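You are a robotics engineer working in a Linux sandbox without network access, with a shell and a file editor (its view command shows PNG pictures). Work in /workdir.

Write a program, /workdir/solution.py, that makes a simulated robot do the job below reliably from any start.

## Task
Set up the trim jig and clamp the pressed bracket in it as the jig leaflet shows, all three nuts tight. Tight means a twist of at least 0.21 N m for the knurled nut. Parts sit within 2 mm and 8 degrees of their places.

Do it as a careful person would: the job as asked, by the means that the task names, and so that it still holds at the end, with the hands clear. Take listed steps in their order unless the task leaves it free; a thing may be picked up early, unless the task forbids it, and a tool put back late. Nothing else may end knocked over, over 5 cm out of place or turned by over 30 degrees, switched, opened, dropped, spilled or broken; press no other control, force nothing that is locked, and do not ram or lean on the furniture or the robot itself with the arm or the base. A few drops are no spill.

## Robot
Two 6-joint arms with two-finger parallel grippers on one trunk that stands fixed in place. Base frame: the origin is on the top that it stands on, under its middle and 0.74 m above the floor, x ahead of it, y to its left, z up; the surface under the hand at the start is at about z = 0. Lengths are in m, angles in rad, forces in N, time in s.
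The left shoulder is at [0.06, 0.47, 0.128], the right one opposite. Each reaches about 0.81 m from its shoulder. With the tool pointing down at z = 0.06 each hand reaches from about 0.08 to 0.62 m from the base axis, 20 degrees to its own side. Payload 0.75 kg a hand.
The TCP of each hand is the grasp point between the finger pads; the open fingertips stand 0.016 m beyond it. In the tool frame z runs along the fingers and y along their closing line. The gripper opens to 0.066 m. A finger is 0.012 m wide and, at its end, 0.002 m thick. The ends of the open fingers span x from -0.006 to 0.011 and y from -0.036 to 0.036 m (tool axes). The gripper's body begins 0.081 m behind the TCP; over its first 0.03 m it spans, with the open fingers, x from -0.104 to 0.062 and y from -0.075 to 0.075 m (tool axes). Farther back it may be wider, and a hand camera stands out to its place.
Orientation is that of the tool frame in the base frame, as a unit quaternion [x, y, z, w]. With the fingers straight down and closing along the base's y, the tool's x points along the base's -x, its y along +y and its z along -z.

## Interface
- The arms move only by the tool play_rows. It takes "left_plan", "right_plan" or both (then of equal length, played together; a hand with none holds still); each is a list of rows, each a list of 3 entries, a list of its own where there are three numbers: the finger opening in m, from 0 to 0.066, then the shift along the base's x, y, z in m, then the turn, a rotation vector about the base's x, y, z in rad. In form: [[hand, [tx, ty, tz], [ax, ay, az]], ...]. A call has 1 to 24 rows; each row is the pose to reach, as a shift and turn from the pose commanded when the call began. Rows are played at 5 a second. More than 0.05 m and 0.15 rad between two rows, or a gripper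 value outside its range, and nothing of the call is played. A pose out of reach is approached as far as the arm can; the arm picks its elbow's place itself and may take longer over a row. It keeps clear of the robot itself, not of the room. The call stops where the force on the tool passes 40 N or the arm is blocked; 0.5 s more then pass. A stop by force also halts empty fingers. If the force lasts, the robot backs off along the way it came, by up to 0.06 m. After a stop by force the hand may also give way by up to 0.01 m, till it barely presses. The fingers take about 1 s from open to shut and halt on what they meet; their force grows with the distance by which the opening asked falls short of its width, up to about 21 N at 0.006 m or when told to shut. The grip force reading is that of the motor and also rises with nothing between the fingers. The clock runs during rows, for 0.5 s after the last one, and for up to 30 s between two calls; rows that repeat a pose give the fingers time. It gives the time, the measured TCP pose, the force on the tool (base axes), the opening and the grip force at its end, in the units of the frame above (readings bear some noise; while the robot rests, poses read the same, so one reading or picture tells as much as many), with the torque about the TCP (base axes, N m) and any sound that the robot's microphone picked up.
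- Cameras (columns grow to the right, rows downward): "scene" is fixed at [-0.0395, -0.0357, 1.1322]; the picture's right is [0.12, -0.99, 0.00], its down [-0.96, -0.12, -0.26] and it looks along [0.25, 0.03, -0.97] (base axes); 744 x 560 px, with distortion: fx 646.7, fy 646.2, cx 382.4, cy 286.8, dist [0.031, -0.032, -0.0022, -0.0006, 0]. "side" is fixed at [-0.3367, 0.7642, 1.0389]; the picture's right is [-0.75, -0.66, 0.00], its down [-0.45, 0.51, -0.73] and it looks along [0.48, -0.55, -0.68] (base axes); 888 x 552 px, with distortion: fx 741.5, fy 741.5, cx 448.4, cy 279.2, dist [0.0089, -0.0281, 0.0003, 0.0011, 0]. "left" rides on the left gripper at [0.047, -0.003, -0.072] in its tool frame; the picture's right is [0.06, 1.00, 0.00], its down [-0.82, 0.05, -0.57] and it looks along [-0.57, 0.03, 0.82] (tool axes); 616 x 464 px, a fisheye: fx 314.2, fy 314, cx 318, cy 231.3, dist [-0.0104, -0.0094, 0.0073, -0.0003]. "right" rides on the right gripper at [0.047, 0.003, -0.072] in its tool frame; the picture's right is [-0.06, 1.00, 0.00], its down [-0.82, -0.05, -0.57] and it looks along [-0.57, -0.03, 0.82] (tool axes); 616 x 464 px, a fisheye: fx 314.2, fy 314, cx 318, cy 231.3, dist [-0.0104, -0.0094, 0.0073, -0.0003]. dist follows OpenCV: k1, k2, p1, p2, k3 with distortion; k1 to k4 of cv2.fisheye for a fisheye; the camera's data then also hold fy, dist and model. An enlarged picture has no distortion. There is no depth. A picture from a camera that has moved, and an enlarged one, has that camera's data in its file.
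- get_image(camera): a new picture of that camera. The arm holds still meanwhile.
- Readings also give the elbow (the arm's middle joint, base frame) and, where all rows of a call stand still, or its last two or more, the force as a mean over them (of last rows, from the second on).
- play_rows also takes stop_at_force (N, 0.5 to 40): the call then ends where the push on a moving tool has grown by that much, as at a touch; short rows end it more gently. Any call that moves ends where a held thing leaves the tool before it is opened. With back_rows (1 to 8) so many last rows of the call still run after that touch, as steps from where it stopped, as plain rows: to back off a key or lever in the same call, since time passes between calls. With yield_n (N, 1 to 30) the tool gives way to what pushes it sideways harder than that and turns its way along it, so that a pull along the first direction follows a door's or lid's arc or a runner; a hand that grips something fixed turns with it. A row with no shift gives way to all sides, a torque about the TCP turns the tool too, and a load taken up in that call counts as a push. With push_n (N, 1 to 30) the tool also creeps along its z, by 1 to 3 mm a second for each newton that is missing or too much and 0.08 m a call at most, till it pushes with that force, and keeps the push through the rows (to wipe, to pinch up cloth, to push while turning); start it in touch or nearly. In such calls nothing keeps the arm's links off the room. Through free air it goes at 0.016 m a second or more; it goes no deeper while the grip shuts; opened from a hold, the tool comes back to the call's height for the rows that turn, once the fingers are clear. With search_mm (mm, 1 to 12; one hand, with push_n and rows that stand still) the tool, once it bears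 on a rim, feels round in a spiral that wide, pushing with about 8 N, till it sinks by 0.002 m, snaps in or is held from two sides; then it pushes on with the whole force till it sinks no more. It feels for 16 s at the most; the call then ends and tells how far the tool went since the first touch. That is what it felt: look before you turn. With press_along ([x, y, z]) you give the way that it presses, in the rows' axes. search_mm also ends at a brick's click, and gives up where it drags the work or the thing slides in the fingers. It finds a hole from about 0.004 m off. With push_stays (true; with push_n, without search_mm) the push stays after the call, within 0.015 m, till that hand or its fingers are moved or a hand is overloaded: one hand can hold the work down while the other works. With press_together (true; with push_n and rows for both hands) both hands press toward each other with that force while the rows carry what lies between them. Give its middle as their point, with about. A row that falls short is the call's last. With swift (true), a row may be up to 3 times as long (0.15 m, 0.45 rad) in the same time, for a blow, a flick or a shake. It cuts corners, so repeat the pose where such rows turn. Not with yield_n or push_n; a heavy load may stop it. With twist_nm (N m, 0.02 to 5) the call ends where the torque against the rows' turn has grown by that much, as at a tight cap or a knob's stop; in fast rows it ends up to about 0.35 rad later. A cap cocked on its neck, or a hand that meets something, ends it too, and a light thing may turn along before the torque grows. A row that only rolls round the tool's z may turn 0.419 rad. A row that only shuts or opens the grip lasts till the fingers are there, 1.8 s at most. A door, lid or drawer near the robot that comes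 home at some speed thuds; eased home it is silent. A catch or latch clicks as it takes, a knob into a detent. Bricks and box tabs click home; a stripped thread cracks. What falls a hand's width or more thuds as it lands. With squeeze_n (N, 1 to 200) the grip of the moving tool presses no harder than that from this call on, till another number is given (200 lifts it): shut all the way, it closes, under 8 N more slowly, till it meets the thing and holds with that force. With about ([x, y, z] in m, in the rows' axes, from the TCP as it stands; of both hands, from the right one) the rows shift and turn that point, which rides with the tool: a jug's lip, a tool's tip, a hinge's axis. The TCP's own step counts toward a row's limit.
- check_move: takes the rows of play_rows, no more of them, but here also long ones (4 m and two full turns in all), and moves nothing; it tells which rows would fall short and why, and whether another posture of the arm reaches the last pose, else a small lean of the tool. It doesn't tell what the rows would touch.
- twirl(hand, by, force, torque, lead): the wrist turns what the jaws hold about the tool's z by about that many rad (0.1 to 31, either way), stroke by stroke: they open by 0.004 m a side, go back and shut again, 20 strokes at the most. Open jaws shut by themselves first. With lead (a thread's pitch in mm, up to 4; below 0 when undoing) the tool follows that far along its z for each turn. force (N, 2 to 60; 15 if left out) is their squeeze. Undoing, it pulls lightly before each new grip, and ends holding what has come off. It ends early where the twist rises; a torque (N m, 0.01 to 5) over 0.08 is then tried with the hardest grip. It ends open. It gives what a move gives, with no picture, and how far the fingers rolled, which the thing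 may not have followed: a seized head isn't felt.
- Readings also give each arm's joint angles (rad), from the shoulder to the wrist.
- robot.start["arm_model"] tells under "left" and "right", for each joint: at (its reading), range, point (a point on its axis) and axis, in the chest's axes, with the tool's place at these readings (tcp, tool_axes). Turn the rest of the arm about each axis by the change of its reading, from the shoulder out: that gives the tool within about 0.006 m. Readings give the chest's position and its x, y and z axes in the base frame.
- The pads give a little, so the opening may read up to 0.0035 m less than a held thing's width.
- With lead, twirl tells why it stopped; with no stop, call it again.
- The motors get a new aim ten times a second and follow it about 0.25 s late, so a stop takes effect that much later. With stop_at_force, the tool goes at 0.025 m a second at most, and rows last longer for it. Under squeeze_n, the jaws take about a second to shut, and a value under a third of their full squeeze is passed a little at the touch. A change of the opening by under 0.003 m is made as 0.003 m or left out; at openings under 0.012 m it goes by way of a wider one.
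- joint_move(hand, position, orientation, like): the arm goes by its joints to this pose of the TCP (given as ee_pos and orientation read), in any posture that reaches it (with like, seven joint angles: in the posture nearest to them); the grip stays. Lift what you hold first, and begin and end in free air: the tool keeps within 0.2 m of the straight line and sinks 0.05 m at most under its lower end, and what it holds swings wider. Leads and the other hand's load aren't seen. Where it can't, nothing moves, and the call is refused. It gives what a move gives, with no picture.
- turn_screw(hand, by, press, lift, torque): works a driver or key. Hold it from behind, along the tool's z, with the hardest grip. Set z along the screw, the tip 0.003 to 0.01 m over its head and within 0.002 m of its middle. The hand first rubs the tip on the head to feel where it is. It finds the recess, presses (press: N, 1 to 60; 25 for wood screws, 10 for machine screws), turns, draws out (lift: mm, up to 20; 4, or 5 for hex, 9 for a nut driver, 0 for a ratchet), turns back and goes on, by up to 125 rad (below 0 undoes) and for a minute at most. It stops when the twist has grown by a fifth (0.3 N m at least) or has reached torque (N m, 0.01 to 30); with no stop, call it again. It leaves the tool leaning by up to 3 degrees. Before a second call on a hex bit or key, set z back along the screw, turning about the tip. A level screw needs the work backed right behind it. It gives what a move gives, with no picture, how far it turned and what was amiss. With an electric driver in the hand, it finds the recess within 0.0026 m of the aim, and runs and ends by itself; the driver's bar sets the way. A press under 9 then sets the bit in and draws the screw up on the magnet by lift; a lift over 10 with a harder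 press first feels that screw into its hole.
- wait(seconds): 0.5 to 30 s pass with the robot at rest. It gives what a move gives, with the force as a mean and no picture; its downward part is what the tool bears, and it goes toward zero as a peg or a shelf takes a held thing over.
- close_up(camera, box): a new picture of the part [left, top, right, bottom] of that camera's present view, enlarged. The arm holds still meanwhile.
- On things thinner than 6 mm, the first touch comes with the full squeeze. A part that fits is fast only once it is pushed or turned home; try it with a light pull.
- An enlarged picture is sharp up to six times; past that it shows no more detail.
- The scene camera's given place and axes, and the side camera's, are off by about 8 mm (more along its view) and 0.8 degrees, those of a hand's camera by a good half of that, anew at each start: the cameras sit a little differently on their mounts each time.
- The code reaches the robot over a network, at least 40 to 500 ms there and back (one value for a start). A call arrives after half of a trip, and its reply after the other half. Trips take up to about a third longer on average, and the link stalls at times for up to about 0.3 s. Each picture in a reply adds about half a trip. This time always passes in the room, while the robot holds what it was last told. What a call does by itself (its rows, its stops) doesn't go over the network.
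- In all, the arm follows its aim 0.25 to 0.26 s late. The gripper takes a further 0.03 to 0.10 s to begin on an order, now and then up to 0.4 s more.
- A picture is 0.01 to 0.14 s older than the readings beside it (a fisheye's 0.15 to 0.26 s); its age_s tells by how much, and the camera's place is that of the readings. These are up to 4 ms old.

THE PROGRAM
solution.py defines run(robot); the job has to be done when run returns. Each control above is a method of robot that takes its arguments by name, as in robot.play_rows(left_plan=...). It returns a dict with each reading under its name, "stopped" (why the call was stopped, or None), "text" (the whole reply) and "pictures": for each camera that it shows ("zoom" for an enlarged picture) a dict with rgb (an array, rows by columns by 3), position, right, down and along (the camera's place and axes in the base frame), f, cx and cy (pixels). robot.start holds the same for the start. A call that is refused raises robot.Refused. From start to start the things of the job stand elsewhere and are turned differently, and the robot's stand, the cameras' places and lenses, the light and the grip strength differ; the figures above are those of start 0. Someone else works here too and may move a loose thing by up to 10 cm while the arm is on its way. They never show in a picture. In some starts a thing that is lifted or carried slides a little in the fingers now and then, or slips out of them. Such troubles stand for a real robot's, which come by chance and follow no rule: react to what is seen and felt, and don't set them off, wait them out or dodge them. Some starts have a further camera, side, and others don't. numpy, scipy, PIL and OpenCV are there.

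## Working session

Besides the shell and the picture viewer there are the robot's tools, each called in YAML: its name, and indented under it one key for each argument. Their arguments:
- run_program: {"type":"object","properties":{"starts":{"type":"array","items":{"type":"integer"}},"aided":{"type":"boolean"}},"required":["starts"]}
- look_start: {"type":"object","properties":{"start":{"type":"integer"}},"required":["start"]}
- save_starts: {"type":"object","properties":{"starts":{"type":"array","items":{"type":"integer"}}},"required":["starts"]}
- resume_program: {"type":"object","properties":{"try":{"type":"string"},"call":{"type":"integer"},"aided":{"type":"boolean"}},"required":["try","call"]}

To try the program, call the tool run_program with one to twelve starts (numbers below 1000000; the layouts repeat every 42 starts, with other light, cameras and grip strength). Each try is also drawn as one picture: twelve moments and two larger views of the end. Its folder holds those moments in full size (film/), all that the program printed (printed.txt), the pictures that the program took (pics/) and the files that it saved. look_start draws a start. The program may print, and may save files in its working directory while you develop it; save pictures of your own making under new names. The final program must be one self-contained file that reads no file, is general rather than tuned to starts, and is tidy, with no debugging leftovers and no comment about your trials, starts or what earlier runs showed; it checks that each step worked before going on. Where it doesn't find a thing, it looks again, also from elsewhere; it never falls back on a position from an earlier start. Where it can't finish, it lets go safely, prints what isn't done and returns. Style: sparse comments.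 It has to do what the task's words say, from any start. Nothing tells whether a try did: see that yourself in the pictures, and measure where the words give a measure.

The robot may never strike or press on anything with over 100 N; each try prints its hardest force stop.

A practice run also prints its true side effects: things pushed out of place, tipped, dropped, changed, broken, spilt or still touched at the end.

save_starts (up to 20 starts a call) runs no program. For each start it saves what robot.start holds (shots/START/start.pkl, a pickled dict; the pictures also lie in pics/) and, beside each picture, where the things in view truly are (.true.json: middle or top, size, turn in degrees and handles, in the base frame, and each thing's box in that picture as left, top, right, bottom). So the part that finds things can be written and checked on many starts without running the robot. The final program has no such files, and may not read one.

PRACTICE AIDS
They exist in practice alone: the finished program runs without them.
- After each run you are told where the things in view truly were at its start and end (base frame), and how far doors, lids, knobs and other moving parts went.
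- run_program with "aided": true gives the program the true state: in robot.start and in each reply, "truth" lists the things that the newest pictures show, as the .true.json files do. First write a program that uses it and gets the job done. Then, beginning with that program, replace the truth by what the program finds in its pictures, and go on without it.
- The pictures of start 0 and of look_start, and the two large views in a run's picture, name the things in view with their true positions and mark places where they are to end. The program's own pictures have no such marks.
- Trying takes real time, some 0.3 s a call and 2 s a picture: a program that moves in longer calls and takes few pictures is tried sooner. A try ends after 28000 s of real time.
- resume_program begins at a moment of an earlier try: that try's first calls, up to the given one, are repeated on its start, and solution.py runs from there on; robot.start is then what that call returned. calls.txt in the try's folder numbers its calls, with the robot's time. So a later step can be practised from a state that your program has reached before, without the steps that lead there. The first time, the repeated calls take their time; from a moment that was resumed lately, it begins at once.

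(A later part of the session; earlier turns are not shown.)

run_program:
  starts: [158,161,162,163,164,165,166,167]

```text
start 158: the program ran to its end; ended at 3572 s after 1314 calls; force stops 0; side effects: none; picture: runs/043_start158/film.png
truly, at the start (base frame, m): black rest button middle [0.175, 0.174, 0.016], turned 90.0 degrees; black rest button middle [0.531, 0.098, 0.016], turned 38.0 degrees; black rest button middle [0.49, -0.114, 0.011], turned -90.0 degrees; brass locating pin middle [0.176, -0.238, 0.023], turned 132.0 degrees; brass locating pin middle [0.319, 0.252, 0.023], turned 110.0 degrees; red guide post middle [0.591, 0.106, 0.036], turned 28.0 degrees; red guide post middle [0.479, 0.015, 0.036], turned -113.0 degrees; blue heel post middle [0.124, 0.079, 0.02], turned 74.0 degrees; blue heel post middle [0.166, 0.134, 0.02], turned -84.0 degrees; blue heel post middle [0.483, -0.057, 0.02], turned -97.0 degrees; pressed seat bracket middle [0.244, -0.567, 0.015], turned -1.0 degrees; clamp strap middle [0.419, -0.376, 0.02], turned -88.0 degrees; thick washer middle [0.337, -0.378, 0.017], turned -88.0 degrees; clamp strap middle [0.421, -0.422, 0.02], turned -88.0 degrees; thick washer middle [0.339, -0.424, 0.017], turned -88.0 degrees; clamp strap middle [0.422, -0.468, 0.02], turned -88.0 degrees
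truly, at the end (base frame, m): black rest button middle [0.303, -0.054, 0.022], turned 43.0 degrees; black rest button middle [0.367, -0.15, 0.022], turned -25.0 degrees; black rest button middle [0.303, -0.246, 0.022], turned 63.0 degrees; brass locating pin middle [0.367, -0.246, 0.029], turned -113.0 degrees; brass locating pin middle [0.367, -0.054, 0.029], turned -2.0 degrees; red guide post middle [0.335, -0.278, 0.042], turned -3.0 degrees; red guide post middle [0.335, -0.022, 0.042], turned -14.0 degrees; blue heel post middle [0.239, -0.054, 0.026], turned -32.0 degrees; blue heel post middle [0.431, -0.15, 0.026], turned -145.0 degrees; blue heel post middle [0.239, -0.246, 0.026], turned -98.0 degrees; pressed seat bracket middle [0.334, -0.15, 0.053], turned -90.0 degrees; clamp strap middle [0.4, -0.15, 0.046], turned 90.0 degrees; thick washer middle [0.337, -0.378, 0.017], turned -88.0 degrees; clamp strap middle [0.412, -0.395, 0.027], turned 3.0 degrees; thick washer middle [0.339, -0.424, 0.017], turned -88.0 degrees; clamp strap middle [0.269, -0.247, 0.046], turned -90.0 degrees
Stopping: not every strap could be put in its place.
Not done: 1 x strap to be seated, 3 x washer to be seated, 3 x nut to be seated, 3 x nut to be tightened.

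start 161: the program ran to its end; ended at 1629 s after 688 calls; force stops 0; side effects: none; picture: runs/043_start161/film.png
truly, at the start (base frame, m): black rest button middle [0.404, 0.36, 0.016], turned 133.0 degrees; black rest button middle [0.152, -0.014, 0.016], turned 24.0 degrees; black rest button middle [0.509, 0.202, 0.016], turned 9.0 degrees; brass locating pin middle [0.482, 0.027, 0.023], turned 81.0 degrees; brass locating pin middle [0.096, 0.149, 0.023], turned 21.0 degrees; red guide post middle [0.565, 0.214, 0.036], turned -128.0 degrees; red guide post middle [0.359, 0.358, 0.036], turned -93.0 degrees; blue heel post middle [0.477, 0.327, 0.02], turned -116.0 degrees; blue heel post middle [0.188, -0.082, 0.02], turned 135.0 degrees; blue heel post middle [0.179, 0.081, 0.011], turned 87.0 degrees; pressed seat bracket middle [0.406, -0.494, 0.015], turned 133.0 degrees; clamp strap middle [0.409, -0.249, 0.02], turned -90.0 degrees; thick washer middle [0.327, -0.249, 0.017], turned -90.0 degrees; clamp strap middle [0.409, -0.295, 0.02], turned -90.0 degrees; thick washer middle [0.327, -0.295, 0.017], turned -90.0 degrees; clamp strap middle [0.409, -0.341, 0.02], turned -90.0 degrees
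truly, at the end (base frame, m): black rest button middle [0.303, -0.146, 0.022], turned 178.0 degrees; black rest button middle [0.367, -0.05, 0.022], turned -141.0 degrees; black rest button middle [0.303, 0.046, 0.022], turned 9.0 degrees; brass locating pin middle [0.367, -0.146, 0.029], turned -8.0 degrees; brass locating pin middle [0.367, 0.046, 0.029], turned 110.0 degrees; red guide post middle [0.335, -0.178, 0.042], turned 174.0 degrees; red guide post middle [0.335, 0.078, 0.042], turned -93.0 degrees; blue heel post middle [0.239, 0.046, 0.026], turned 65.0 degrees; blue heel post middle [0.239, -0.146, 0.026], turned 118.0 degrees; blue heel post middle [0.431, -0.05, 0.026], turned -161.0 degrees; pressed seat bracket middle [0.335, -0.05, 0.052], turned -90.0 degrees; clamp strap middle [0.269, 0.046, 0.045], turned -91.0 degrees; thick washer middle [0.271, 0.046, 0.052], turned -38.0 degrees; clamp strap middle [0.27, -0.146, 0.045], turned -90.0 degrees; thick washer middle [0.271, -0.145, 0.052], turned 162.0 degrees; clamp strap middle [0.401, -0.051, 0.045], turned 90.0 degrees
The bracket is clamped and all three nuts are tight.

start 162: the program ran to its end; ended at 1374 s after 683 calls; force stops 0; side effects: none; picture: runs/043_start162/film.png
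truly, at the start (base frame, m): black rest button middle [0.57, 0.205, 0.016], turned 120.0 degrees; black rest button middle [0.484, -0.067, 0.016], turned 62.0 degrees; black rest button middle [0.333, 0.116, 0.016], turned 162.0 degrees; brass locating pin middle [0.11, 0.049, 0.023], turned 38.0 degrees; brass locating pin middle [0.249, 0.337, 0.023], turned 17.0 degrees; red guide post middle [0.511, 0.208, 0.036], turned -115.0 degrees; red guide post middle [0.177, 0.049, 0.036], turned -66.0 degrees; blue heel post middle [0.212, 0.156, 0.02], turned 1.0 degrees; blue heel post middle [0.201, 0.23, 0.02], turned 116.0 degrees; blue heel post middle [0.391, 0.357, 0.02], turned 74.0 degrees; pressed seat bracket middle [0.431, -0.492, 0.015], turned -154.0 degrees; clamp strap middle [0.418, -0.247, 0.02], turned -89.0 degrees; thick washer middle [0.336, -0.249, 0.017], turned -89.0 degrees; clamp strap middle [0.419, -0.293, 0.02], turned -89.0 degrees; thick washer middle [0.337, -0.295, 0.017], turned -89.0 degrees; clamp strap middle [0.42, -0.339, 0.02], turned -89.0 degrees
truly, at the end (base frame, m): black rest button middle [0.367, -0.05, 0.022], turned 165.0 degrees; black rest button middle [0.303, -0.146, 0.022], turned -88.0 degrees; black rest button middle [0.303, 0.046, 0.022], turned 87.0 degrees; brass locating pin middle [0.367, -0.146, 0.029], turned 52.0 degrees; brass locating pin middle [0.367, 0.047, 0.029], turned 104.0 degrees; red guide post middle [0.335, 0.078, 0.042], turned 125.0 degrees; red guide post middle [0.335, -0.178, 0.042], turned 112.0 degrees; blue heel post middle [0.239, -0.146, 0.026], turned -14.0 degrees; blue heel post middle [0.239, 0.046, 0.026], turned -64.0 degrees; blue heel post middle [0.431, -0.05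, 0.026], turned 59.0 degrees; pressed seat bracket middle [0.335, -0.049, 0.052], turned -90.0 degrees; clamp strap middle [0.269, 0.047, 0.045], turned -90.0 degrees; thick washer middle [0.271, 0.046, 0.052], turned 8.0 degrees; clamp strap middle [0.27, -0.146, 0.045], turned -91.0 degrees; thick washer middle [0.399, -0.05, 0.052], turned -75.0 degrees; clamp strap middle [0.401, -0.05, 0.045], turned 90.0 degrees
The bracket is clamped and all three nuts are tight.

start 163: the program ran to its end; ended at 1642 s after 824 calls; force stops 0; side effects: none; picture: runs/043_start163/film.png
truly, at the start (base frame, m): black rest button middle [0.28, 0.268, 0.016], turned 37.0 degrees; black rest button middle [0.211, 0.137, 0.016], turned -19.0 degrees; black rest button middle [0.398, 0.226, 0.016], turned 124.0 degrees; brass locating pin middle [0.138, -0.125, 0.023], turned 137.0 degrees; brass locating pin middle [0.104, 0.197, 0.023], turned 54.0 degrees; red guide post middle [0.499, 0.142, 0.036], turned -133.0 degrees; red guide post middle [0.382, 0.162, 0.043], turned -73.0 degrees; blue heel post middle [0.551, 0.104, 0.02], turned 53.0 degrees; blue heel post middle [0.186, 0.086, 0.02], turned 68.0 degrees; blue heel post middle [0.466, -0.094, 0.02], turned -47.0 degrees; pressed seat bracket middle [0.454, -0.57, 0.015], turned -168.0 degrees; clamp strap middle [0.357, -0.365, 0.02], turned -93.0 degrees; thick washer middle [0.275, -0.361, 0.017], turned -93.0 degrees; clamp strap middle [0.355, -0.411, 0.02], turned -93.0 degrees; thick washer middle [0.273, -0.407, 0.017], turned -93.0 degrees; clamp strap middle [0.352, -0.457, 0.02], turned -93.0 degrees
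truly, at the end (base frame, m): black rest button middle [0.303, -0.054, 0.022], turned 38.0 degrees; black rest button middle [0.367, -0.15, 0.022], turned 130.0 degrees; black rest button middle [0.303, -0.246, 0.022], turned 8.0 degrees; brass locating pin middle [0.367, -0.246, 0.029], turned -117.0 degrees; brass locating pin middle [0.367, -0.054, 0.029], turned -20.0 degrees; red guide post middle [0.335, -0.022, 0.042], turned 137.0 degrees; red guide post middle [0.335, -0.278, 0.042], turned -171.0 degrees; blue heel post middle [0.239, -0.246, 0.026], turned 83.0 degrees; blue heel post middle [0.239, -0.054, 0.026], turned -127.0 degrees; blue heel post middle [0.431, -0.15, 0.026], turned 118.0 degrees; pressed seat bracket middle [0.335, -0.15, 0.052], turned -90.0 degrees; clamp strap middle [0.269, -0.054, 0.045], turned 90.0 degrees; thick washer middle [0.271, -0.054, 0.052], turned -7.0 degrees; clamp strap middle [0.4, -0.15, 0.045], turned 90.0 degrees; thick washer middle [0.399, -0.15, 0.052], turned 158.0 degrees; clamp strap middle [0.269, -0.245, 0.045], turned -90.0 degrees
The bracket is clamped and all three nuts are tight.

start 164: the program ran to its end; ended at 2592 s after 970 calls; force stops 0; side effects: none; picture: runs/043_start164/film.png
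truly, at the start (base frame, m): black rest button middle [0.493, 0.27, 0.016], turned -38.0 degrees; black rest button middle [0.3, 0.231, 0.016], turned -84.0 degrees; black rest button middle [0.181, -0.275, 0.011], turned 90.0 degrees; brass locating pin middle [0.162, -0.136, 0.023], turned -76.0 degrees; brass locating pin middle [0.177, -0.024, 0.011], turned -89.0 degrees; red guide post middle [0.526, 0.09, 0.036], turned 83.0 degrees; red guide post middle [0.162, 0.126, 0.036], turned 76.0 degrees; blue heel post middle [0.544, 0.227, 0.02], turned -3.0 degrees; blue heel post middle [0.444, 0.242, 0.02], turned -170.0 degrees; blue heel post middle [0.086, -0.086, 0.02], turned -35.0 degrees; pressed seat bracket middle [0.268, -0.606, 0.015], turned -16.0 degrees; clamp strap middle [0.358, -0.368, 0.02], turned -92.0 degrees; thick washer middle [0.276, -0.364, 0.017], turned -92.0 degrees; clamp strap middle [0.356, -0.414, 0.02], turned -92.0 degrees; thick washer middle [0.274, -0.41, 0.017], turned -92.0 degrees; clamp strap middle [0.354, -0.46, 0.02], turned -92.0 degrees
truly, at the end (base frame, m): black rest button middle [0.303, -0.054, 0.022], turned -38.0 degrees; black rest button middle [0.367, -0.15, 0.022], turned -143.0 degrees; black rest button middle [0.303, -0.246, 0.022], turned -12.0 degrees; brass locating pin middle [0.367, -0.246, 0.029], turned -106.0 degrees; brass locating pin middle [0.367, -0.054, 0.029], turned -43.0 degrees; red guide post middle [0.335, -0.278, 0.042], turned 128.0 degrees; red guide post middle [0.335, -0.022, 0.042], turned -123.0 degrees; blue heel post middle [0.431, -0.15, 0.026], turned 11.0 degrees; blue heel post middle [0.239, -0.246, 0.026], turned 117.0 degrees; blue heel post middle [0.239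, -0.054, 0.026], turned 25.0 degrees; pressed seat bracket middle [0.335, -0.149, 0.052], turned -90.0 degrees; clamp strap middle [0.4, -0.15, 0.045], turned -90.0 degrees; thick washer middle [0.283, -0.107, 0.02], turned -152.0 degrees; clamp strap middle [0.269, -0.053, 0.045], turned -90.0 degrees; thick washer middle [0.4, -0.15, 0.052], turned -35.0 degrees; clamp strap middle [0.269, -0.245, 0.045], turned -90.0 degrees
The bracket is clamped and all three nuts are tight.

start 165: the program ran to its end; ended at 1671 s after 849 calls; force stops 0; side effects: none; picture: runs/043_start165/film.png
truly, at the start (base frame, m): black rest button middle [0.163, -0.093, 0.016], turned 154.0 degrees; black rest button middle [0.175, 0.215, 0.016], turned 104.0 degrees; black rest button middle [0.365, 0.369, 0.016], turned -121.0 degrees; brass locating pin middle [0.471, 0.007, 0.023], turned -6.0 degrees; brass locating pin middle [0.12, 0.015, 0.023], turned -174.0 degrees; red guide post middle [0.271, 0.358, 0.036], turned -135.0 degrees; red guide post middle [0.491, 0.316, 0.036], turned 111.0 degrees; blue heel post middle [0.508, 0.22, 0.02], turned 128.0 degrees; blue heel post middle [0.283, 0.116, 0.018], turned 155.0 degrees; blue heel post middle [0.474, 0.11, 0.02], turned -119.0 degrees; pressed seat bracket middle [0.298, -0.494, 0.015], turned -143.0 degrees; clamp strap middle [0.409, -0.249, 0.02], turned -90.0 degrees; thick washer middle [0.327, -0.249, 0.017], turned -90.0 degrees; clamp strap middle [0.409, -0.295, 0.02], turned -90.0 degrees; thick washer middle [0.327, -0.295, 0.017], turned -90.0 degrees; clamp strap middle [0.409, -0.341, 0.02], turned -90.0 degrees
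truly, at the end (base frame, m): black rest button middle [0.303, -0.146, 0.022], turned 131.0 degrees; black rest button middle [0.303, 0.046, 0.022], turned -77.0 degrees; black rest button middle [0.367, -0.05, 0.022], turned -63.0 degrees; brass locating pin middle [0.367, 0.046, 0.029], turned -126.0 degrees; brass locating pin middle [0.367, -0.146, 0.029], turned -143.0 degrees; red guide post middle [0.335, 0.078, 0.042], turned -135.0 degrees; red guide post middle [0.335, -0.178, 0.042], turned 26.0 degrees; blue heel post middle [0.239, 0.046, 0.026], turned -68.0 degrees; blue heel post middle [0.431, -0.05, 0.026], turned 63.0 degrees; blue heel post middle [0.239, -0.146, 0.026], turned -127.0 degrees; pressed seat bracket middle [0.335, -0.049, 0.052], turned -90.0 degrees; clamp strap middle [0.269, 0.046, 0.045], turned -90.0 degrees; thick washer middle [0.271, -0.146, 0.052], turned 14.0 degrees; clamp strap middle [0.27, -0.146, 0.045], turned -90.0 degrees; thick washer middle [0.271, 0.046, 0.052], turned 97.0 degrees; clamp strap middle [0.401, -0.05, 0.045], turned 90.0 degrees
The bracket is clamped and all three nuts are tight.

start 166: the program ran to its end; ended at 1530 s after 746 calls; force stops 0; side effects: none; picture: runs/043_start166/film.png
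truly, at the start (base frame, m): black rest button middle [0.18, 0.052, 0.016], turned 179.0 degrees; black rest button middle [0.123, 0.256, 0.016], turned 69.0 degrees; black rest button middle [0.267, 0.324, 0.016], turned 140.0 degrees; brass locating pin middle [0.158, -0.056, 0.023], turned 123.0 degrees; brass locating pin middle [0.469, -0.121, 0.023], turned 139.0 degrees; red guide post middle [0.278, 0.088, 0.028], turned 11.0 degrees; red guide post middle [0.482, 0.006, 0.036], turned -43.0 degrees; blue heel post middle [0.503, 0.282, 0.02], turned 52.0 degrees; blue heel post middle [0.171, 0.24, 0.02], turned 136.0 degrees; blue heel post middle [0.509, 0.23, 0.02], turned 36.0 degrees; pressed seat bracket middle [0.481, -0.478, 0.015], turned -17.0 degrees; clamp strap middle [0.413, -0.245, 0.02], turned -83.0 degrees; thick washer middle [0.331, -0.256, 0.017], turned -83.0 degrees; clamp strap middle [0.419, -0.291, 0.02], turned -83.0 degrees; thick washer middle [0.337, -0.302, 0.017], turned -83.0 degrees; clamp strap middle [0.424, -0.337, 0.02], turned -83.0 degrees
truly, at the end (base frame, m): black rest button middle [0.367, -0.05, 0.022], turned 60.0 degrees; black rest button middle [0.303, 0.046, 0.022], turned 55.0 degrees; black rest button middle [0.303, -0.146, 0.022], turned 0.0 degrees; brass locating pin middle [0.367, -0.146, 0.029], turned 64.0 degrees; brass locating pin middle [0.367, 0.046, 0.029], turned -120.0 degrees; red guide post middle [0.335, -0.178, 0.042], turned -162.0 degrees; red guide post middle [0.335, 0.078, 0.042], turned 31.0 degrees; blue heel post middle [0.239, -0.146, 0.026], turned -8.0 degrees; blue heel post middle [0.239, 0.046, 0.026], turned -58.0 degrees; blue heel post middle [0.431, -0.05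, 0.026], turned 36.0 degrees; pressed seat bracket middle [0.335, -0.05, 0.052], turned -90.0 degrees; clamp strap middle [0.268, 0.046, 0.045], turned -90.0 degrees; thick washer middle [0.399, -0.05, 0.052], turned 82.0 degrees; clamp strap middle [0.401, -0.051, 0.045], turned 90.0 degrees; thick washer middle [0.271, 0.046, 0.052], turned -112.0 degrees; clamp strap middle [0.269, -0.147, 0.045], turned -90.0 degrees
The bracket is clamped and all three nuts are tight.

start 167: the program ran to its end; ended at 1515 s after 718 calls; force stops 0; side effects: none; picture: runs/043_start167/film.png
truly, at the start (base frame, m): black rest button middle [0.477, 0.08, 0.016], turned -95.0 degrees; black rest button middle [0.495, 0.26, 0.011], turned -91.0 degrees; black rest button middle [0.533, 0.231, 0.016], turned -102.0 degrees; brass locating pin middle [0.208, 0.181, 0.011], turned 89.0 degrees; brass locating pin middle [0.592, 0.23, 0.023], turned 157.0 degrees; red guide post middle [0.131, 0.109, 0.036], turned 135.0 degrees; red guide post middle [0.174, 0.041, 0.01], turned -90.0 degrees; blue heel post middle [0.26, 0.116, 0.018], turned -175.0 degrees; blue heel post middle [0.42, 0.351, 0.02], turned -148.0 degrees; blue heel post middle [0.21, 0.334, 0.02], turned 112.0 degrees; pressed seat bracket middle [0.398, -0.509, 0.015], turned -126.0 degrees; clamp strap middle [0.429, -0.239, 0.02], turned -85.0 degrees; thick washer middle [0.347, -0.245, 0.017], turned -85.0 degrees; clamp strap middle [0.432, -0.284, 0.02], turned -85.0 degrees; thick washer middle [0.351, -0.291, 0.017], turned -85.0 degrees; clamp strap middle [0.436, -0.33, 0.02], turned -85.0 degrees
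truly, at the end (base frame, m): black rest button middle [0.367, -0.05, 0.022], turned -155.0 degrees; black rest button middle [0.303, -0.146, 0.022], turned -57.0 degrees; black rest button middle [0.303, 0.046, 0.022], turned -143.0 degrees; brass locating pin middle [0.367, -0.146, 0.029], turned 56.0 degrees; brass locating pin middle [0.367, 0.046, 0.029], turned 124.0 degrees; red guide post middle [0.335, 0.078, 0.042], turned 134.0 degrees; red guide post middle [0.335, -0.178, 0.042], turned 41.0 degrees; blue heel post middle [0.431, -0.05, 0.026], turned 102.0 degrees; blue heel post middle [0.239, -0.146, 0.026], turned 130.0 degrees; blue heel post middle [0.239, 0.046, 0.026], turned -54.0 degrees; pressed seat bracket middle [0.334, -0.05, 0.052], turned -90.0 degrees; clamp strap middle [0.269, 0.047, 0.045], turned -90.0 degrees; thick washer middle [0.399, -0.049, 0.052], turned -7.0 degrees; clamp strap middle [0.269, -0.146, 0.045], turned -90.0 degrees; thick washer middle [0.271, 0.046, 0.052], turned -21.0 degrees; clamp strap middle [0.401, -0.05, 0.045], turned 90.0 degrees
The bracket is clamped and all three nuts are tight.
```

```bash
cd /workdir; ls runs | tail -20; wc -l src/*.py
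```

```text
041_start141
041_start142
041_start143
041_start144
042_start146
042_start147
042_start149
042_start151
042_start152
042_start154
042_start155
042_start156
043_start158
043_start161
043_start162
043_start163
043_start164
043_start165
043_start166
043_start167
    98 src/00_head.py
   244 src/10_arm.py
   165 src/15_shapes.py
   119 src/20_view.py
   104 src/25_fit.py
   110 src/30_calib.py
    53 src/35_colour.py
   169 src/40_world.py
    79 src/42_kinds.py
   371 src/45_find.py
   196 src/50_plan.py
   123 src/60_cell.py
   221 src/70_handle.py
   224 src/80_job.py
  2276 total
```

```bash
cd /workdir; cat src/80_job.py
```

```text
# ---------------------------------------------------------------- the job

SURE, LIKELY, POSSIBLE, DOUBTFUL = 1.18, 1.08, 0.97, 0.85


class Job(Handler):
    def __init__(self, robot):
        super().__init__(robot)
        self.shunned, self.doubts, self.letdowns = [], [], []

    def take_in(self, found, close=False, least=SURE):
        """Adds finds to the world. Doubtful ones are first looked at from nearby."""
        world = self.world
        for merit, kind, T in found:
            part = Part(kind, T)
            merit -= 0.04 * sum(other.kind is kind and np.linalg.norm(other.middle - part.middle) < 0.01 for other in self.letdowns)
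            known = any(other.kind.shape.distance(apply(inv(other.T), [part.middle]))[0] < MM for other in world.parts)
            if known or merit < DOUBTFUL or not world.missing(kind):
                continue
            note('find', kind.name, merit, part.middle / MM, np.degrees(angle(T[:3, 2], Z)))
            if merit > least:
                world.note_seat(part)
                world.parts.append(part)
            elif close:
                self.doubts.append((merit, kind, T))
            else:
                self.search_near(kind, part.middle, 0.03 + kind.shape.radius, close=True)

    def search_near(self, kind, p, reach, close=False):
        views = self.look_around(p, 0.2 if kind is not BRACKETS else 0.25)
        self.take_in(find_parts([kind], views, self.world, p[:2] - reach, p[:2] + reach, True), close, LIKELY if close else SURE)

    def search(self, kind, p=None):
        """Looks for the missing parts of a kind: near p, then all over the table, then over the jig."""
        world = self.world
        if p is not None:
            self.search_near(kind, np.r_[p[:2], 0.02], 0.13 + kind.shape.radius)
        for height in (0.2, 0.15):
            if world.missing(kind):
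                views = [view for arm in self.arms for view in self.survey(arm, height)]
                self.take_in(find_parts([kind], views + self.look_around(world.plate[:3, 3], 0.25), world))
        doubts = sorted(self.doubts, key=lambda doubt: -doubt[0])
        self.take_in([doubt for doubt in doubts if doubt[1] is kind], close=True, least=POSSIBLE)
        self.doubts = [doubt for doubt in doubts if doubt[1] is not kind]

    def plan_for(self, part, goals, held=None):
        """A direct transfer if there is a good one, else the best way over other places."""
        direct = plan(self.world, self.arms, part, goals, (), held, self.shunned)
        if direct[0] < 2.3:
            return direct
        return plan(self.world, self.arms, part, goals, stopovers(self.world, part), held, self.shunned)

    def transfer(self, part, goals, first, stance):
        """Picks a part and sets it down as planned, or as is then best if it has shifted in the hand."""
        arm = first.arm
        note('--', part.kind.name, desc(first), desc(stance))
        self.shunned.append((arm, first.tool))
        hold = self.pick(part, first)
        self.shunned.pop()
        for attempt in range(9):
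            there = False
            try:
                if arm.width > 3 * MM:
                    there, hold = self.put(part, hold, stance)
            except Trouble as trouble:
                print('Setting the %s down: %s.' % (part.kind.name, trouble))
                self.shunned.append((arm, stance.tool))
            if arm.width < 3 * MM:
                raise Lost(part, arm.tool[:3, 3])
            if there:
                return self.let_go(part, stance)
            self.regain(arm)
            if attempt >= 1:
                self.shunned.append((arm, stance.tool))
            aside = [place for place in stopovers(self.world, part) if not place.fixture] + [Place(part.T, 2.0)]
            transfers = attempt < 5 and self.plan_for(part, goals, (arm, hold))[1]
            transfers = transfers or plan(self.world, self.arms, part, aside, (), (arm, hold), self.shunned)[1]
            stance = transfers[0][1] if transfers else stance
            note('replanned', desc(stance))
        raise Trouble('the %s cannot be set down' % part.kind.name)

    def move_aside(self, part):
        """Takes a part that is in the way to a free place. Returns whether there was a way to."""
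        goals = [place for place in stopovers(self.world, part)
                 if place.fixture is not PLATE and np.linalg.norm(place.T[:3, 3] - part.middle) > 0.06]
        transfers = plan(self.world, self.arms, part, goals, (), None, self.shunned)[1]
        if transfers:
            self.transfer(part, goals, *transfers[0])
        return bool(transfers)

    def advance(self, kind):
        """One move toward having all parts of this kind in their seats."""
        world = self.world
        parts, goals = world.loose(kind), seats_for(world, kind)
        if kind is BRACKETS:
            for part in world.loose():
                over = (np.abs(apply(inv(world.plate), part.middle)[:2]) < PLATE.box[1, :2]).all()
                if over and part.kind is not kind and self.move_aside(part):
                    return
        plans = [(*plan(world, self.arms, part, goals, (), None, self.shunned), part) for part in parts]
        if min(cost for cost, _, _ in plans) > 2.3:
            plans = [(*self.plan_for(part, goals), part) for part in parts]
        _, transfers, part = min(plans, key=lambda p: p[0])
        if transfers:
            return self.transfer(part, goals, *transfers[0])
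        for part in parts:
            if self.make_way(part, goals):
                return
        parts.sort(key=lambda part: -part.middle[2])
        for part in parts:
            shove = plan_shove(world, self.arms, part)
            if shove:
                self.shove(part, *shove)
                raise Lost(part, part.middle)
        raise Lost(parts[0], parts[0].middle)

    def make_way(self, part, goals):
        """Moves aside a loose neighbour that keeps a part from its goals. Returns whether there was one."""
        world = self.world
        spots = np.array([part.middle] + [goal.T[:3, 3] for goal in goals])
        distances = {other: np.linalg.norm(spots - other.middle, axis=1).min() for other in world.loose() if other is not part}
        near = sorted((other for other in distances if distances[other] < 0.12 + part.kind.shape.radius), key=distances.get)

        def works_without(others):
            cleared = world.without(*others)
            return others and plan(cleared, self.arms, part, goals, stopovers(cleared, part))[1]

        if not works_without(near):
            return False
        for other in near[::-1]:
            fewer = [neighbour for neighbour in near if neighbour is not other]
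            near = fewer if works_without(fewer) else near
        return any(map(self.move_aside, near))

    def step(self, kind):
        """Does the next thing for this kind of part. Returns False where there is none."""
        world = self.world
        nuts = [part for part in world.parts if part.kind is NUTS and part.seat is not None and kind is NUTS]
        slack = [nut for nut in nuts if not nut.snug]
        doubtful = [nut for nut in nuts if max(nut.twists, default=0) < SURELY_TIGHT and len(nut.twists) < 5]
        if slack:
            self.screw(slack[0])
        elif world.loose(kind):
            self.advance(kind)
        elif world.missing(kind):
            self.search(kind)
            return bool(world.loose(kind))
        elif doubtful:
            self.tighten(doubtful[0])
        else:
            return False
        return True

    def install(self, kind):
        """Seats all parts of a kind, recovering from mishaps on the way."""
        mishaps = 0
        for _ in range(60):
            try:
                if mishaps == 15 or not self.step(kind):
                    break
            except (Trouble, self.robot.Refused) as trouble:
                mishaps += 1
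                print('Recovering: %s.' % trouble)
                note('TROUBLE', str(trouble), self.busy.reply['stopped'] or '')
                self.recover(trouble)
        if self.world.free_seats(kind):
            raise Trouble('not every %s could be put in its place' % kind.name)

    def free_hand(self):
        """Lets go of whatever the working hand has, from low down, and lifts the hand clear."""
        arm = self.busy
        if arm.opening == 0 and arm.width > 3 * MM and arm.load:
            with suppress(Trouble):
                arm.follow(arm.line(shifted(arm.tool, (0.01 - arm.tool[2, 3]) * Z)), stop_at_force=8)
        arm.load = 0.0
        if arm.opening == 0:
            arm.grip(min(arm.width + 0.014, OPEN))
        self.regain(arm)

    def recover(self, trouble):
        self.free_hand()
        if isinstance(trouble, Lost):
            self.world.parts.remove(trouble.part)
            self.letdowns.append(trouble.part)
            with suppress(Trouble):
                self.search(trouble.part.kind, trouble.p)

    def take_stock(self):
        world = self.world
        views = self.calibrate()
        find_fixtures(views, world)
        self.take_in(find_parts([BRACKETS], views, world, high=world.plate[:2, 3] + (1, -0.15)))
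        self.take_in(find_parts(PEGS + [NUTS], views, world))

    def do(self):
        self.take_stock()
        for kind in ORDER:
            if self.world.missing(kind):
                self.search(kind)
        for kind in ORDER:
            self.install(kind)

    def leave(self):
        if self.busy:
            if self.busy.opening == 0 or self.busy.lost:
                self.free_hand()
            self.travel(self.busy, self.home(self.busy))

    def undone(self):
        tasks = ['%d x %s to be seated' % (n, kind.name) for kind in ORDER if (n := len(self.world.free_seats(kind)))]
        slack = len(NUTS.seats) - sum(max(part.twists, default=0) > TIGHT for part in self.world.parts)
        return tasks + ['%d x nut to be tightened' % slack] * bool(slack)


def run(robot):
    job = Job(robot)
    try:
        job.do()
    except (Trouble, robot.Refused) as trouble:
        print('Stopping: %s.' % trouble)
    with suppress(Trouble, robot.Refused):
        job.leave()
    undone = job.undone()
    print('Not done: %s.' % ', '.join(undone) if undone else 'The bracket is clamped and all three nuts are tight.')
```

```bash
cd /workdir; cat src/70_handle.py
```

```text
# ---------------------------------------------------------------- picking, placing and screwing

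SEEN, GLIMPSED = 0.42, 0.33
PITCH = 1.25 * MM
ROLL = 2.85
TIGHT, SURELY_TIGHT, TIGHT_AIM = 0.21, 0.29, 0.36
NUT_WIDTH, NUT_GAPE = 27.5 * MM, 40.5 * MM
RUNNING_GRIP, TIGHTENING_GRIP = np.array([(0, 0, 18), (1.5, 0, 14.8)]) * MM


def above(T):
    return shifted(T, LIFT * way_in(T))


def nut_stance(arm, p, roll, grip=RUNNING_GRIP):
    """Joint angles that put the given point of the tool on the foot of a nut at p, and their margin."""
    q, margin = arm.ik(pose(p + grip[2] * Z, spin(2, np.arctan2(*(p - arm.base)[1::-1])) @ DOWN))
    return arm.ik(arm.fk(np.r_[q[:5], roll]) @ pose(-grip[0] * X))[0], margin


class Handler(Cell):
    """Takes parts, sets them down and turns the nuts."""

    def relocate(self, arm, part, lean=None, least=SEEN):
        """Measures the part's pose anew from where the hand is."""
        kind, upright = part.kind, abs(part.T[2, 2])
        lean = lean or (0.004 if min(upright, 1 - upright) < 1e-3 else 0.08)
        view = self.zoom(arm, apply(part.T, kind.skin))
        T, found_edges = fit(kind.shape, part.T, [view], [2 * MM, 2 * MM, 1.2 * MM, lean, lean, 0.05], self.world.things(part))
        note('relocate', view, kind.shape, T, found_edges, (apply(T, kind.centre) - apply(part.T, kind.centre)) / MM, np.degrees(angle(T[:3, 2], part.T[:3, 2])))
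        if found_edges < least:
            raise Lost(part, part.middle)
        part.T = right_way_round(T, [view]) if kind is BRACKETS else T
        if part.T is not T:
            raise Trouble('the bracket lies the other way round')

    def grasp(self, arm, part, target, width, within=1.4 * MM):
        """Comes down on a part from above and shuts the fingers on it."""
        opening = arm.opening
        near, there = (shifted(target, height * way_in(target)) for height in (12 * MM, 1.5 * MM))
        stopped = arm.follow(arm.line(near)) or arm.follow(arm.line(there), rest=2)
        note('landed', arm.miss(target, (0, 0, 0)) / MM, str(stopped))
        for limit in (14 * MM, 6 * MM, 3 * MM):
            if not stopped and np.linalg.norm(arm.miss(target, (0, 0, 0))[:3]) < limit:
                arm.settle(target, across=within, along=1.4 * MM, lean=0.03, tries=2)
        if np.linalg.norm(arm.miss(target, (0, 0, 0))[:3]) > 4 * MM:
            raise Trouble('the hand does not get to the part')
        arm.grip(0.0)
        note('gripped', arm.miss(target, (0, 0, 0)) / MM, arm.width / MM)
        if not arm.holds(width):
            arm.grip(opening)
            raise Lost(part, part.middle)

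    def pick(self, part, stance):
        """Lifts a part, and returns the hold that the hand has got."""
        arm, hold = stance.arm, stance.hold
        part.T = part.T @ stance.symmetry
        self.travel(arm, arm.ik(above(stance.tool))[0], stance.opening)
        self.relocate(arm, part, least=GLIMPSED)
        target = part.T @ hold.G
        self.grasp(arm, part, target, hold.width)
        off = inv(target) @ arm.tool
        arm.load = part.kind.mass
        arm.follow(arm.line(above(target)))
        return hold.at(hold.G @ twist(np.r_[off[:3, 3] * (1, 0, 1), turn_of(off[:3, :3]) * Y]))

    def measure_hold(self, view, kind, hold):
        """The hold as the picture shows it; the part may have slid or swung between the pads."""
        pad = pose((3.5 * MM, 0, 7 * MM))
        slips = sorted(product((0, -1, 1), repeat=3), key=lambda slip: np.abs(slip).sum())
        best = (0.0, None)
        for x, z, swing in slips:
            guess = view.tool @ pad @ twist(np.array([7 * MM * x, 0, 5 * MM * z, 0, 0.3 * swing, 0])) @ inv(hold.G @ pad)
            T, found_edges = fit(kind.shape, guess, [view], [2 * MM, 0.4 * MM, 1.5 * MM, 0.015, 0.1, 0.015], axes=view.tool[:3, :3])
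            best = max(best, (found_edges, T), key=lambda b: b[0])
            if best[0] > 0.55:
                break
        G = inv(best[1]) @ view.tool
        note('held', view, kind.shape, best[1], best[0], (apply(inv(G), kind.centre) - apply(inv(hold.G), kind.centre)) / MM, np.degrees(turn_of((inv(G) @ hold.G)[:3, :3])))
        return hold.at(G) if best[0] > 0.3 else hold

    def put(self, part, hold, stance):
        """Tries to bring a held part to its place. Returns whether it is there, and the hold as it now is."""
        arm, place, kind = stance.arm, stance.place, part.kind
        self.travel(arm, arm.ik(shifted(stance.tool, LIFT * Z))[0], held=part, load=apply(inv(hold.G), kind.skin))
        around = place.T[:3, 3] + circle(0, 0, 12, 40, 8)[:, :3]
        view = self.zoom(arm, np.vstack([apply(arm.tool @ inv(hold.G), kind.skin), around]))
        hold = self.measure_hold(view, kind, hold)
        target = place.T @ stance.symmetry @ hold.G
        if np.abs(target - stance.tool)[:3].max(0) @ (0, 0, 1, 20) > 0.25:
            return False, hold
        if place.fixture:
            known = self.world.fixtures[place.fixture]
            others = [thing for thing in self.world.things(part) if thing[0] is not place.fixture]
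            seen, found_edges = fit(place.fixture, known, [view], [1.2 * MM, 1.2 * MM, 0.7 * MM, 0.002, 0.002, 0.002],
                                    others + [(kind.shape, view.tool @ inv(hold.G))])
            note('fixture', view, place.fixture, seen, found_edges, ((seen @ inv(known) @ place.T)[:3, 3] - place.T[:3, 3]) / MM)
            if found_edges > SEEN:
                target = seen @ inv(known) @ target
        tip = inv(hold.G)[:3, 3]
        if place.depth:
            offset = self.enter(arm, shifted(target, place.depth * Z), tip, kind)
            if offset is None:
                return False, hold
            target = shifted(target, offset)
        else:
            arm.follow(arm.line(shifted(target, 3 * MM * Z)))
        fall = kind.fall if place.depth else 0
        arm.follow(arm.line(target), push=None if fall else -2.5 * Z)
        note('pushed', arm.miss(target, tip) / MM)
        return not place.depth or arm.miss(target, tip)[2] > -2.5 * MM - fall, hold

    def enter(self, arm, entry, tip, kind):
        """Finds a hole with the held part's tip, or a stud or pins with its holes. Returns where, if it does."""
        slant = arm.jacobian(arm.ik(entry)[0], apply(entry, tip))[:3, 1]
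        poised = shifted(entry, 4.2 * MM * slant / slant[2] - 1.2 * MM * Z)
        stopped = arm.follow(arm.line(shifted(poised, MM * Z)), rest=2)
        offsets = level_grid((-4 * MM,) * 2, (4.1 * MM,) * 2, 0.0, 0.5 * MM).reshape(-1, 3)
        chance = np.exp(-((offsets / (2.7 * MM)) ** 2).sum(1) - (offsets @ entry[:3, 1] / (2.7 * MM)) ** 2)
        for _ in range(5):
            if stopped or arm.width < 3 * MM:
                break
            offset = offsets[chance.argmax()]
            arm.settle(shifted(poised, offset), tip, across=1.2 * MM, along=2 * MM,
                       lean=min(0.03, 1.6 * MM / kind.shape.radius), tries=5)
            note('settled', arm.miss(shifted(poised, offset), tip) / MM, *offset[:2] / MM)
            if np.linalg.norm(arm.miss(shifted(poised, offset), tip)[:3]) > 5 * MM:
                break
            stopped = arm.dip(1.5 * MM - arm.miss(entry, tip)[2], tip, 5.0)
            note('entered', arm.miss(entry, tip) / MM)
            if not stopped and 1.5 * MM < arm.miss(entry, tip)[2] < 2.8 * MM:
                stopped = arm.dip(1.5 * MM, tip, 5.0)
                note('entered again', arm.miss(entry, tip) / MM)
            miss = arm.miss(entry, tip)[:3]
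            if miss[2] > 2.8 * MM:
                return offset / 2
            chance *= 1 - 0.9 * np.exp(-(np.linalg.norm((offsets + miss)[:, :2], axis=1) / (2.1 * MM)) ** 4)
        return None

    def let_go(self, part, stance):
        """Opens the hand, withdraws it and looks where the part has come to rest."""
        arm, place, kind = stance.arm, stance.place, part.kind
        arm.load = 0.0
        arm.grip(stance.opening)
        part.T = shifted(place.T @ stance.symmetry, -(kind.fall if place.depth else 0) * Z)
        if arm.follow(arm.line(above(arm.tool)), rest=4):
            raise Lost(part, part.middle)
        self.relocate(arm, part, lean=0.04)
        self.world.note_seat(part)
        if part.seat is None:
            part.T = levelled(kind, part.T, self.world.without(part))

    def shove(self, part, arm, start, end):
        """Pushes a part along with the shut fingers."""
        before = part.middle
        self.travel(arm, arm.ik(shifted(start, LIFT * Z))[0], 0.03)
        self.relocate(arm, part, least=GLIMPSED)
        start, end = (shifted(T, part.middle - before) for T in (start, end))
        arm.grip(0.0)
        if not arm.follow(arm.line(shifted(start, 12 * MM * Z)), rest=2):
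            arm.settle(shifted(start, 12 * MM * Z), across=1.4 * MM, along=2 * MM, lean=0.05, tries=2)
            arm.follow(arm.line(start) + arm.line(end, 0.005, start))
        note('shoved', arm.miss(end, (0, 0, 0)) / MM, (end - start)[:3, 3] / MM, np.degrees(angle(end[:3, 2], -Z)))

    def take_nut(self, nut, roll, grip):
        """Shuts the better placed hand on a nut that is on its stud, and returns that arm."""
        over = nut.T[:3, 3] + LIFT * Z
        arm = max(self.arms, key=lambda arm: min(nut_stance(arm, over, 0)[1], 0.3) + 0.05 * (arm is self.busy))
        self.travel(arm, nut_stance(arm, over, roll, grip)[0], NUT_GAPE)
        self.relocate(arm, nut, lean=0.04)
        self.grasp(arm, nut, arm.fk(nut_stance(arm, nut.T[:3, 3], roll, grip)[0]), NUT_WIDTH, 1.4 * MM - grip[0] / 2.5)
        return arm

    def leave_nut(self, arm, nut):
        """Lets go of a nut, and returns how far it is still above its seat."""
        arm.grip(NUT_GAPE)
        arm.follow(arm.line(above(arm.tool)), rest=4)
        if arm.lost:
            arm.sync(arm.q)
        self.relocate(arm, nut, lean=0.04)
        self.world.note_seat(nut)
        return nut.T[2, 3] - NUTS.seats[0][2, 3]

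    def screw(self, nut):
        """Runs a nut down its stud, stroke by stroke, till it resists."""
        arm, bottom = self.take_nut(nut, -ROLL, RUNNING_GRIP), NUTS.seats[0][2, 3]
        p = nut.T[:3, 3].copy()
        if p[2] > bottom + 0.6 * NUTS.short:
            arm.dip(0.0, (0, 0, 0), 4.0)
        for _ in range(9):
            start = arm.q[5]
            stopped = arm.roll(ROLL, twist_nm=0.12)
            note('stroke', arm.q[5], arm.torque[2], arm.miss(arm.fk(nut_stance(arm, p, arm.q[5])[0]), (0, 0, 0)) / MM, str(stopped)[:20])
            p[2] = max(p[2] - (arm.q[5] - start) * PITCH / (2 * np.pi), bottom)
            if stopped:
                break
            arm.drags.append(arm.torque[2])
            arm.grip(NUT_GAPE)
            arm.roll(-ROLL)
            arm.settle(arm.fk(nut_stance(arm, p, -ROLL)[0]), across=1.2 * MM, along=2 * MM, lean=0.035, tries=4)
            arm.grip(0.0)
            if not arm.holds(NUT_WIDTH):
                break
        nut.T = pose(p)
        nut.snug = self.leave_nut(arm, nut) < 1.5 * MM
        note('snug', nut.snug, nut.T[2, 3] / MM)

    def tighten(self, nut):
        """Turns a nut that is down on in small steps, and notes the twist that it took before the fingers slid."""
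        arm = self.take_nut(nut, -0.5 + 0.9 * np.sin(2.4 * len(nut.twists)), TIGHTENING_GRIP)
        start, twists = arm.q[5], [0.0]
        for step in np.arange(0.06, 1.6, 0.08):
            arm.roll(start + step)
            twists.append(arm.torque[2] - np.median(arm.drags))
            taken = sorted(twists)[-2]
            sliding = taken > 0.15 and max(twists[-2:]) < taken - 0.08
            if taken > TIGHT_AIM or sliding or (step > 0.6 and taken < 0.06):
                break
        note('tighten', np.array(twists), arm.reply[arm.name + '_finger_force'])
        nut.snug = self.leave_nut(arm, nut) < 2 * MM and taken > 0.06
        nut.twists = nut.twists + [taken] if nut.snug else []
```

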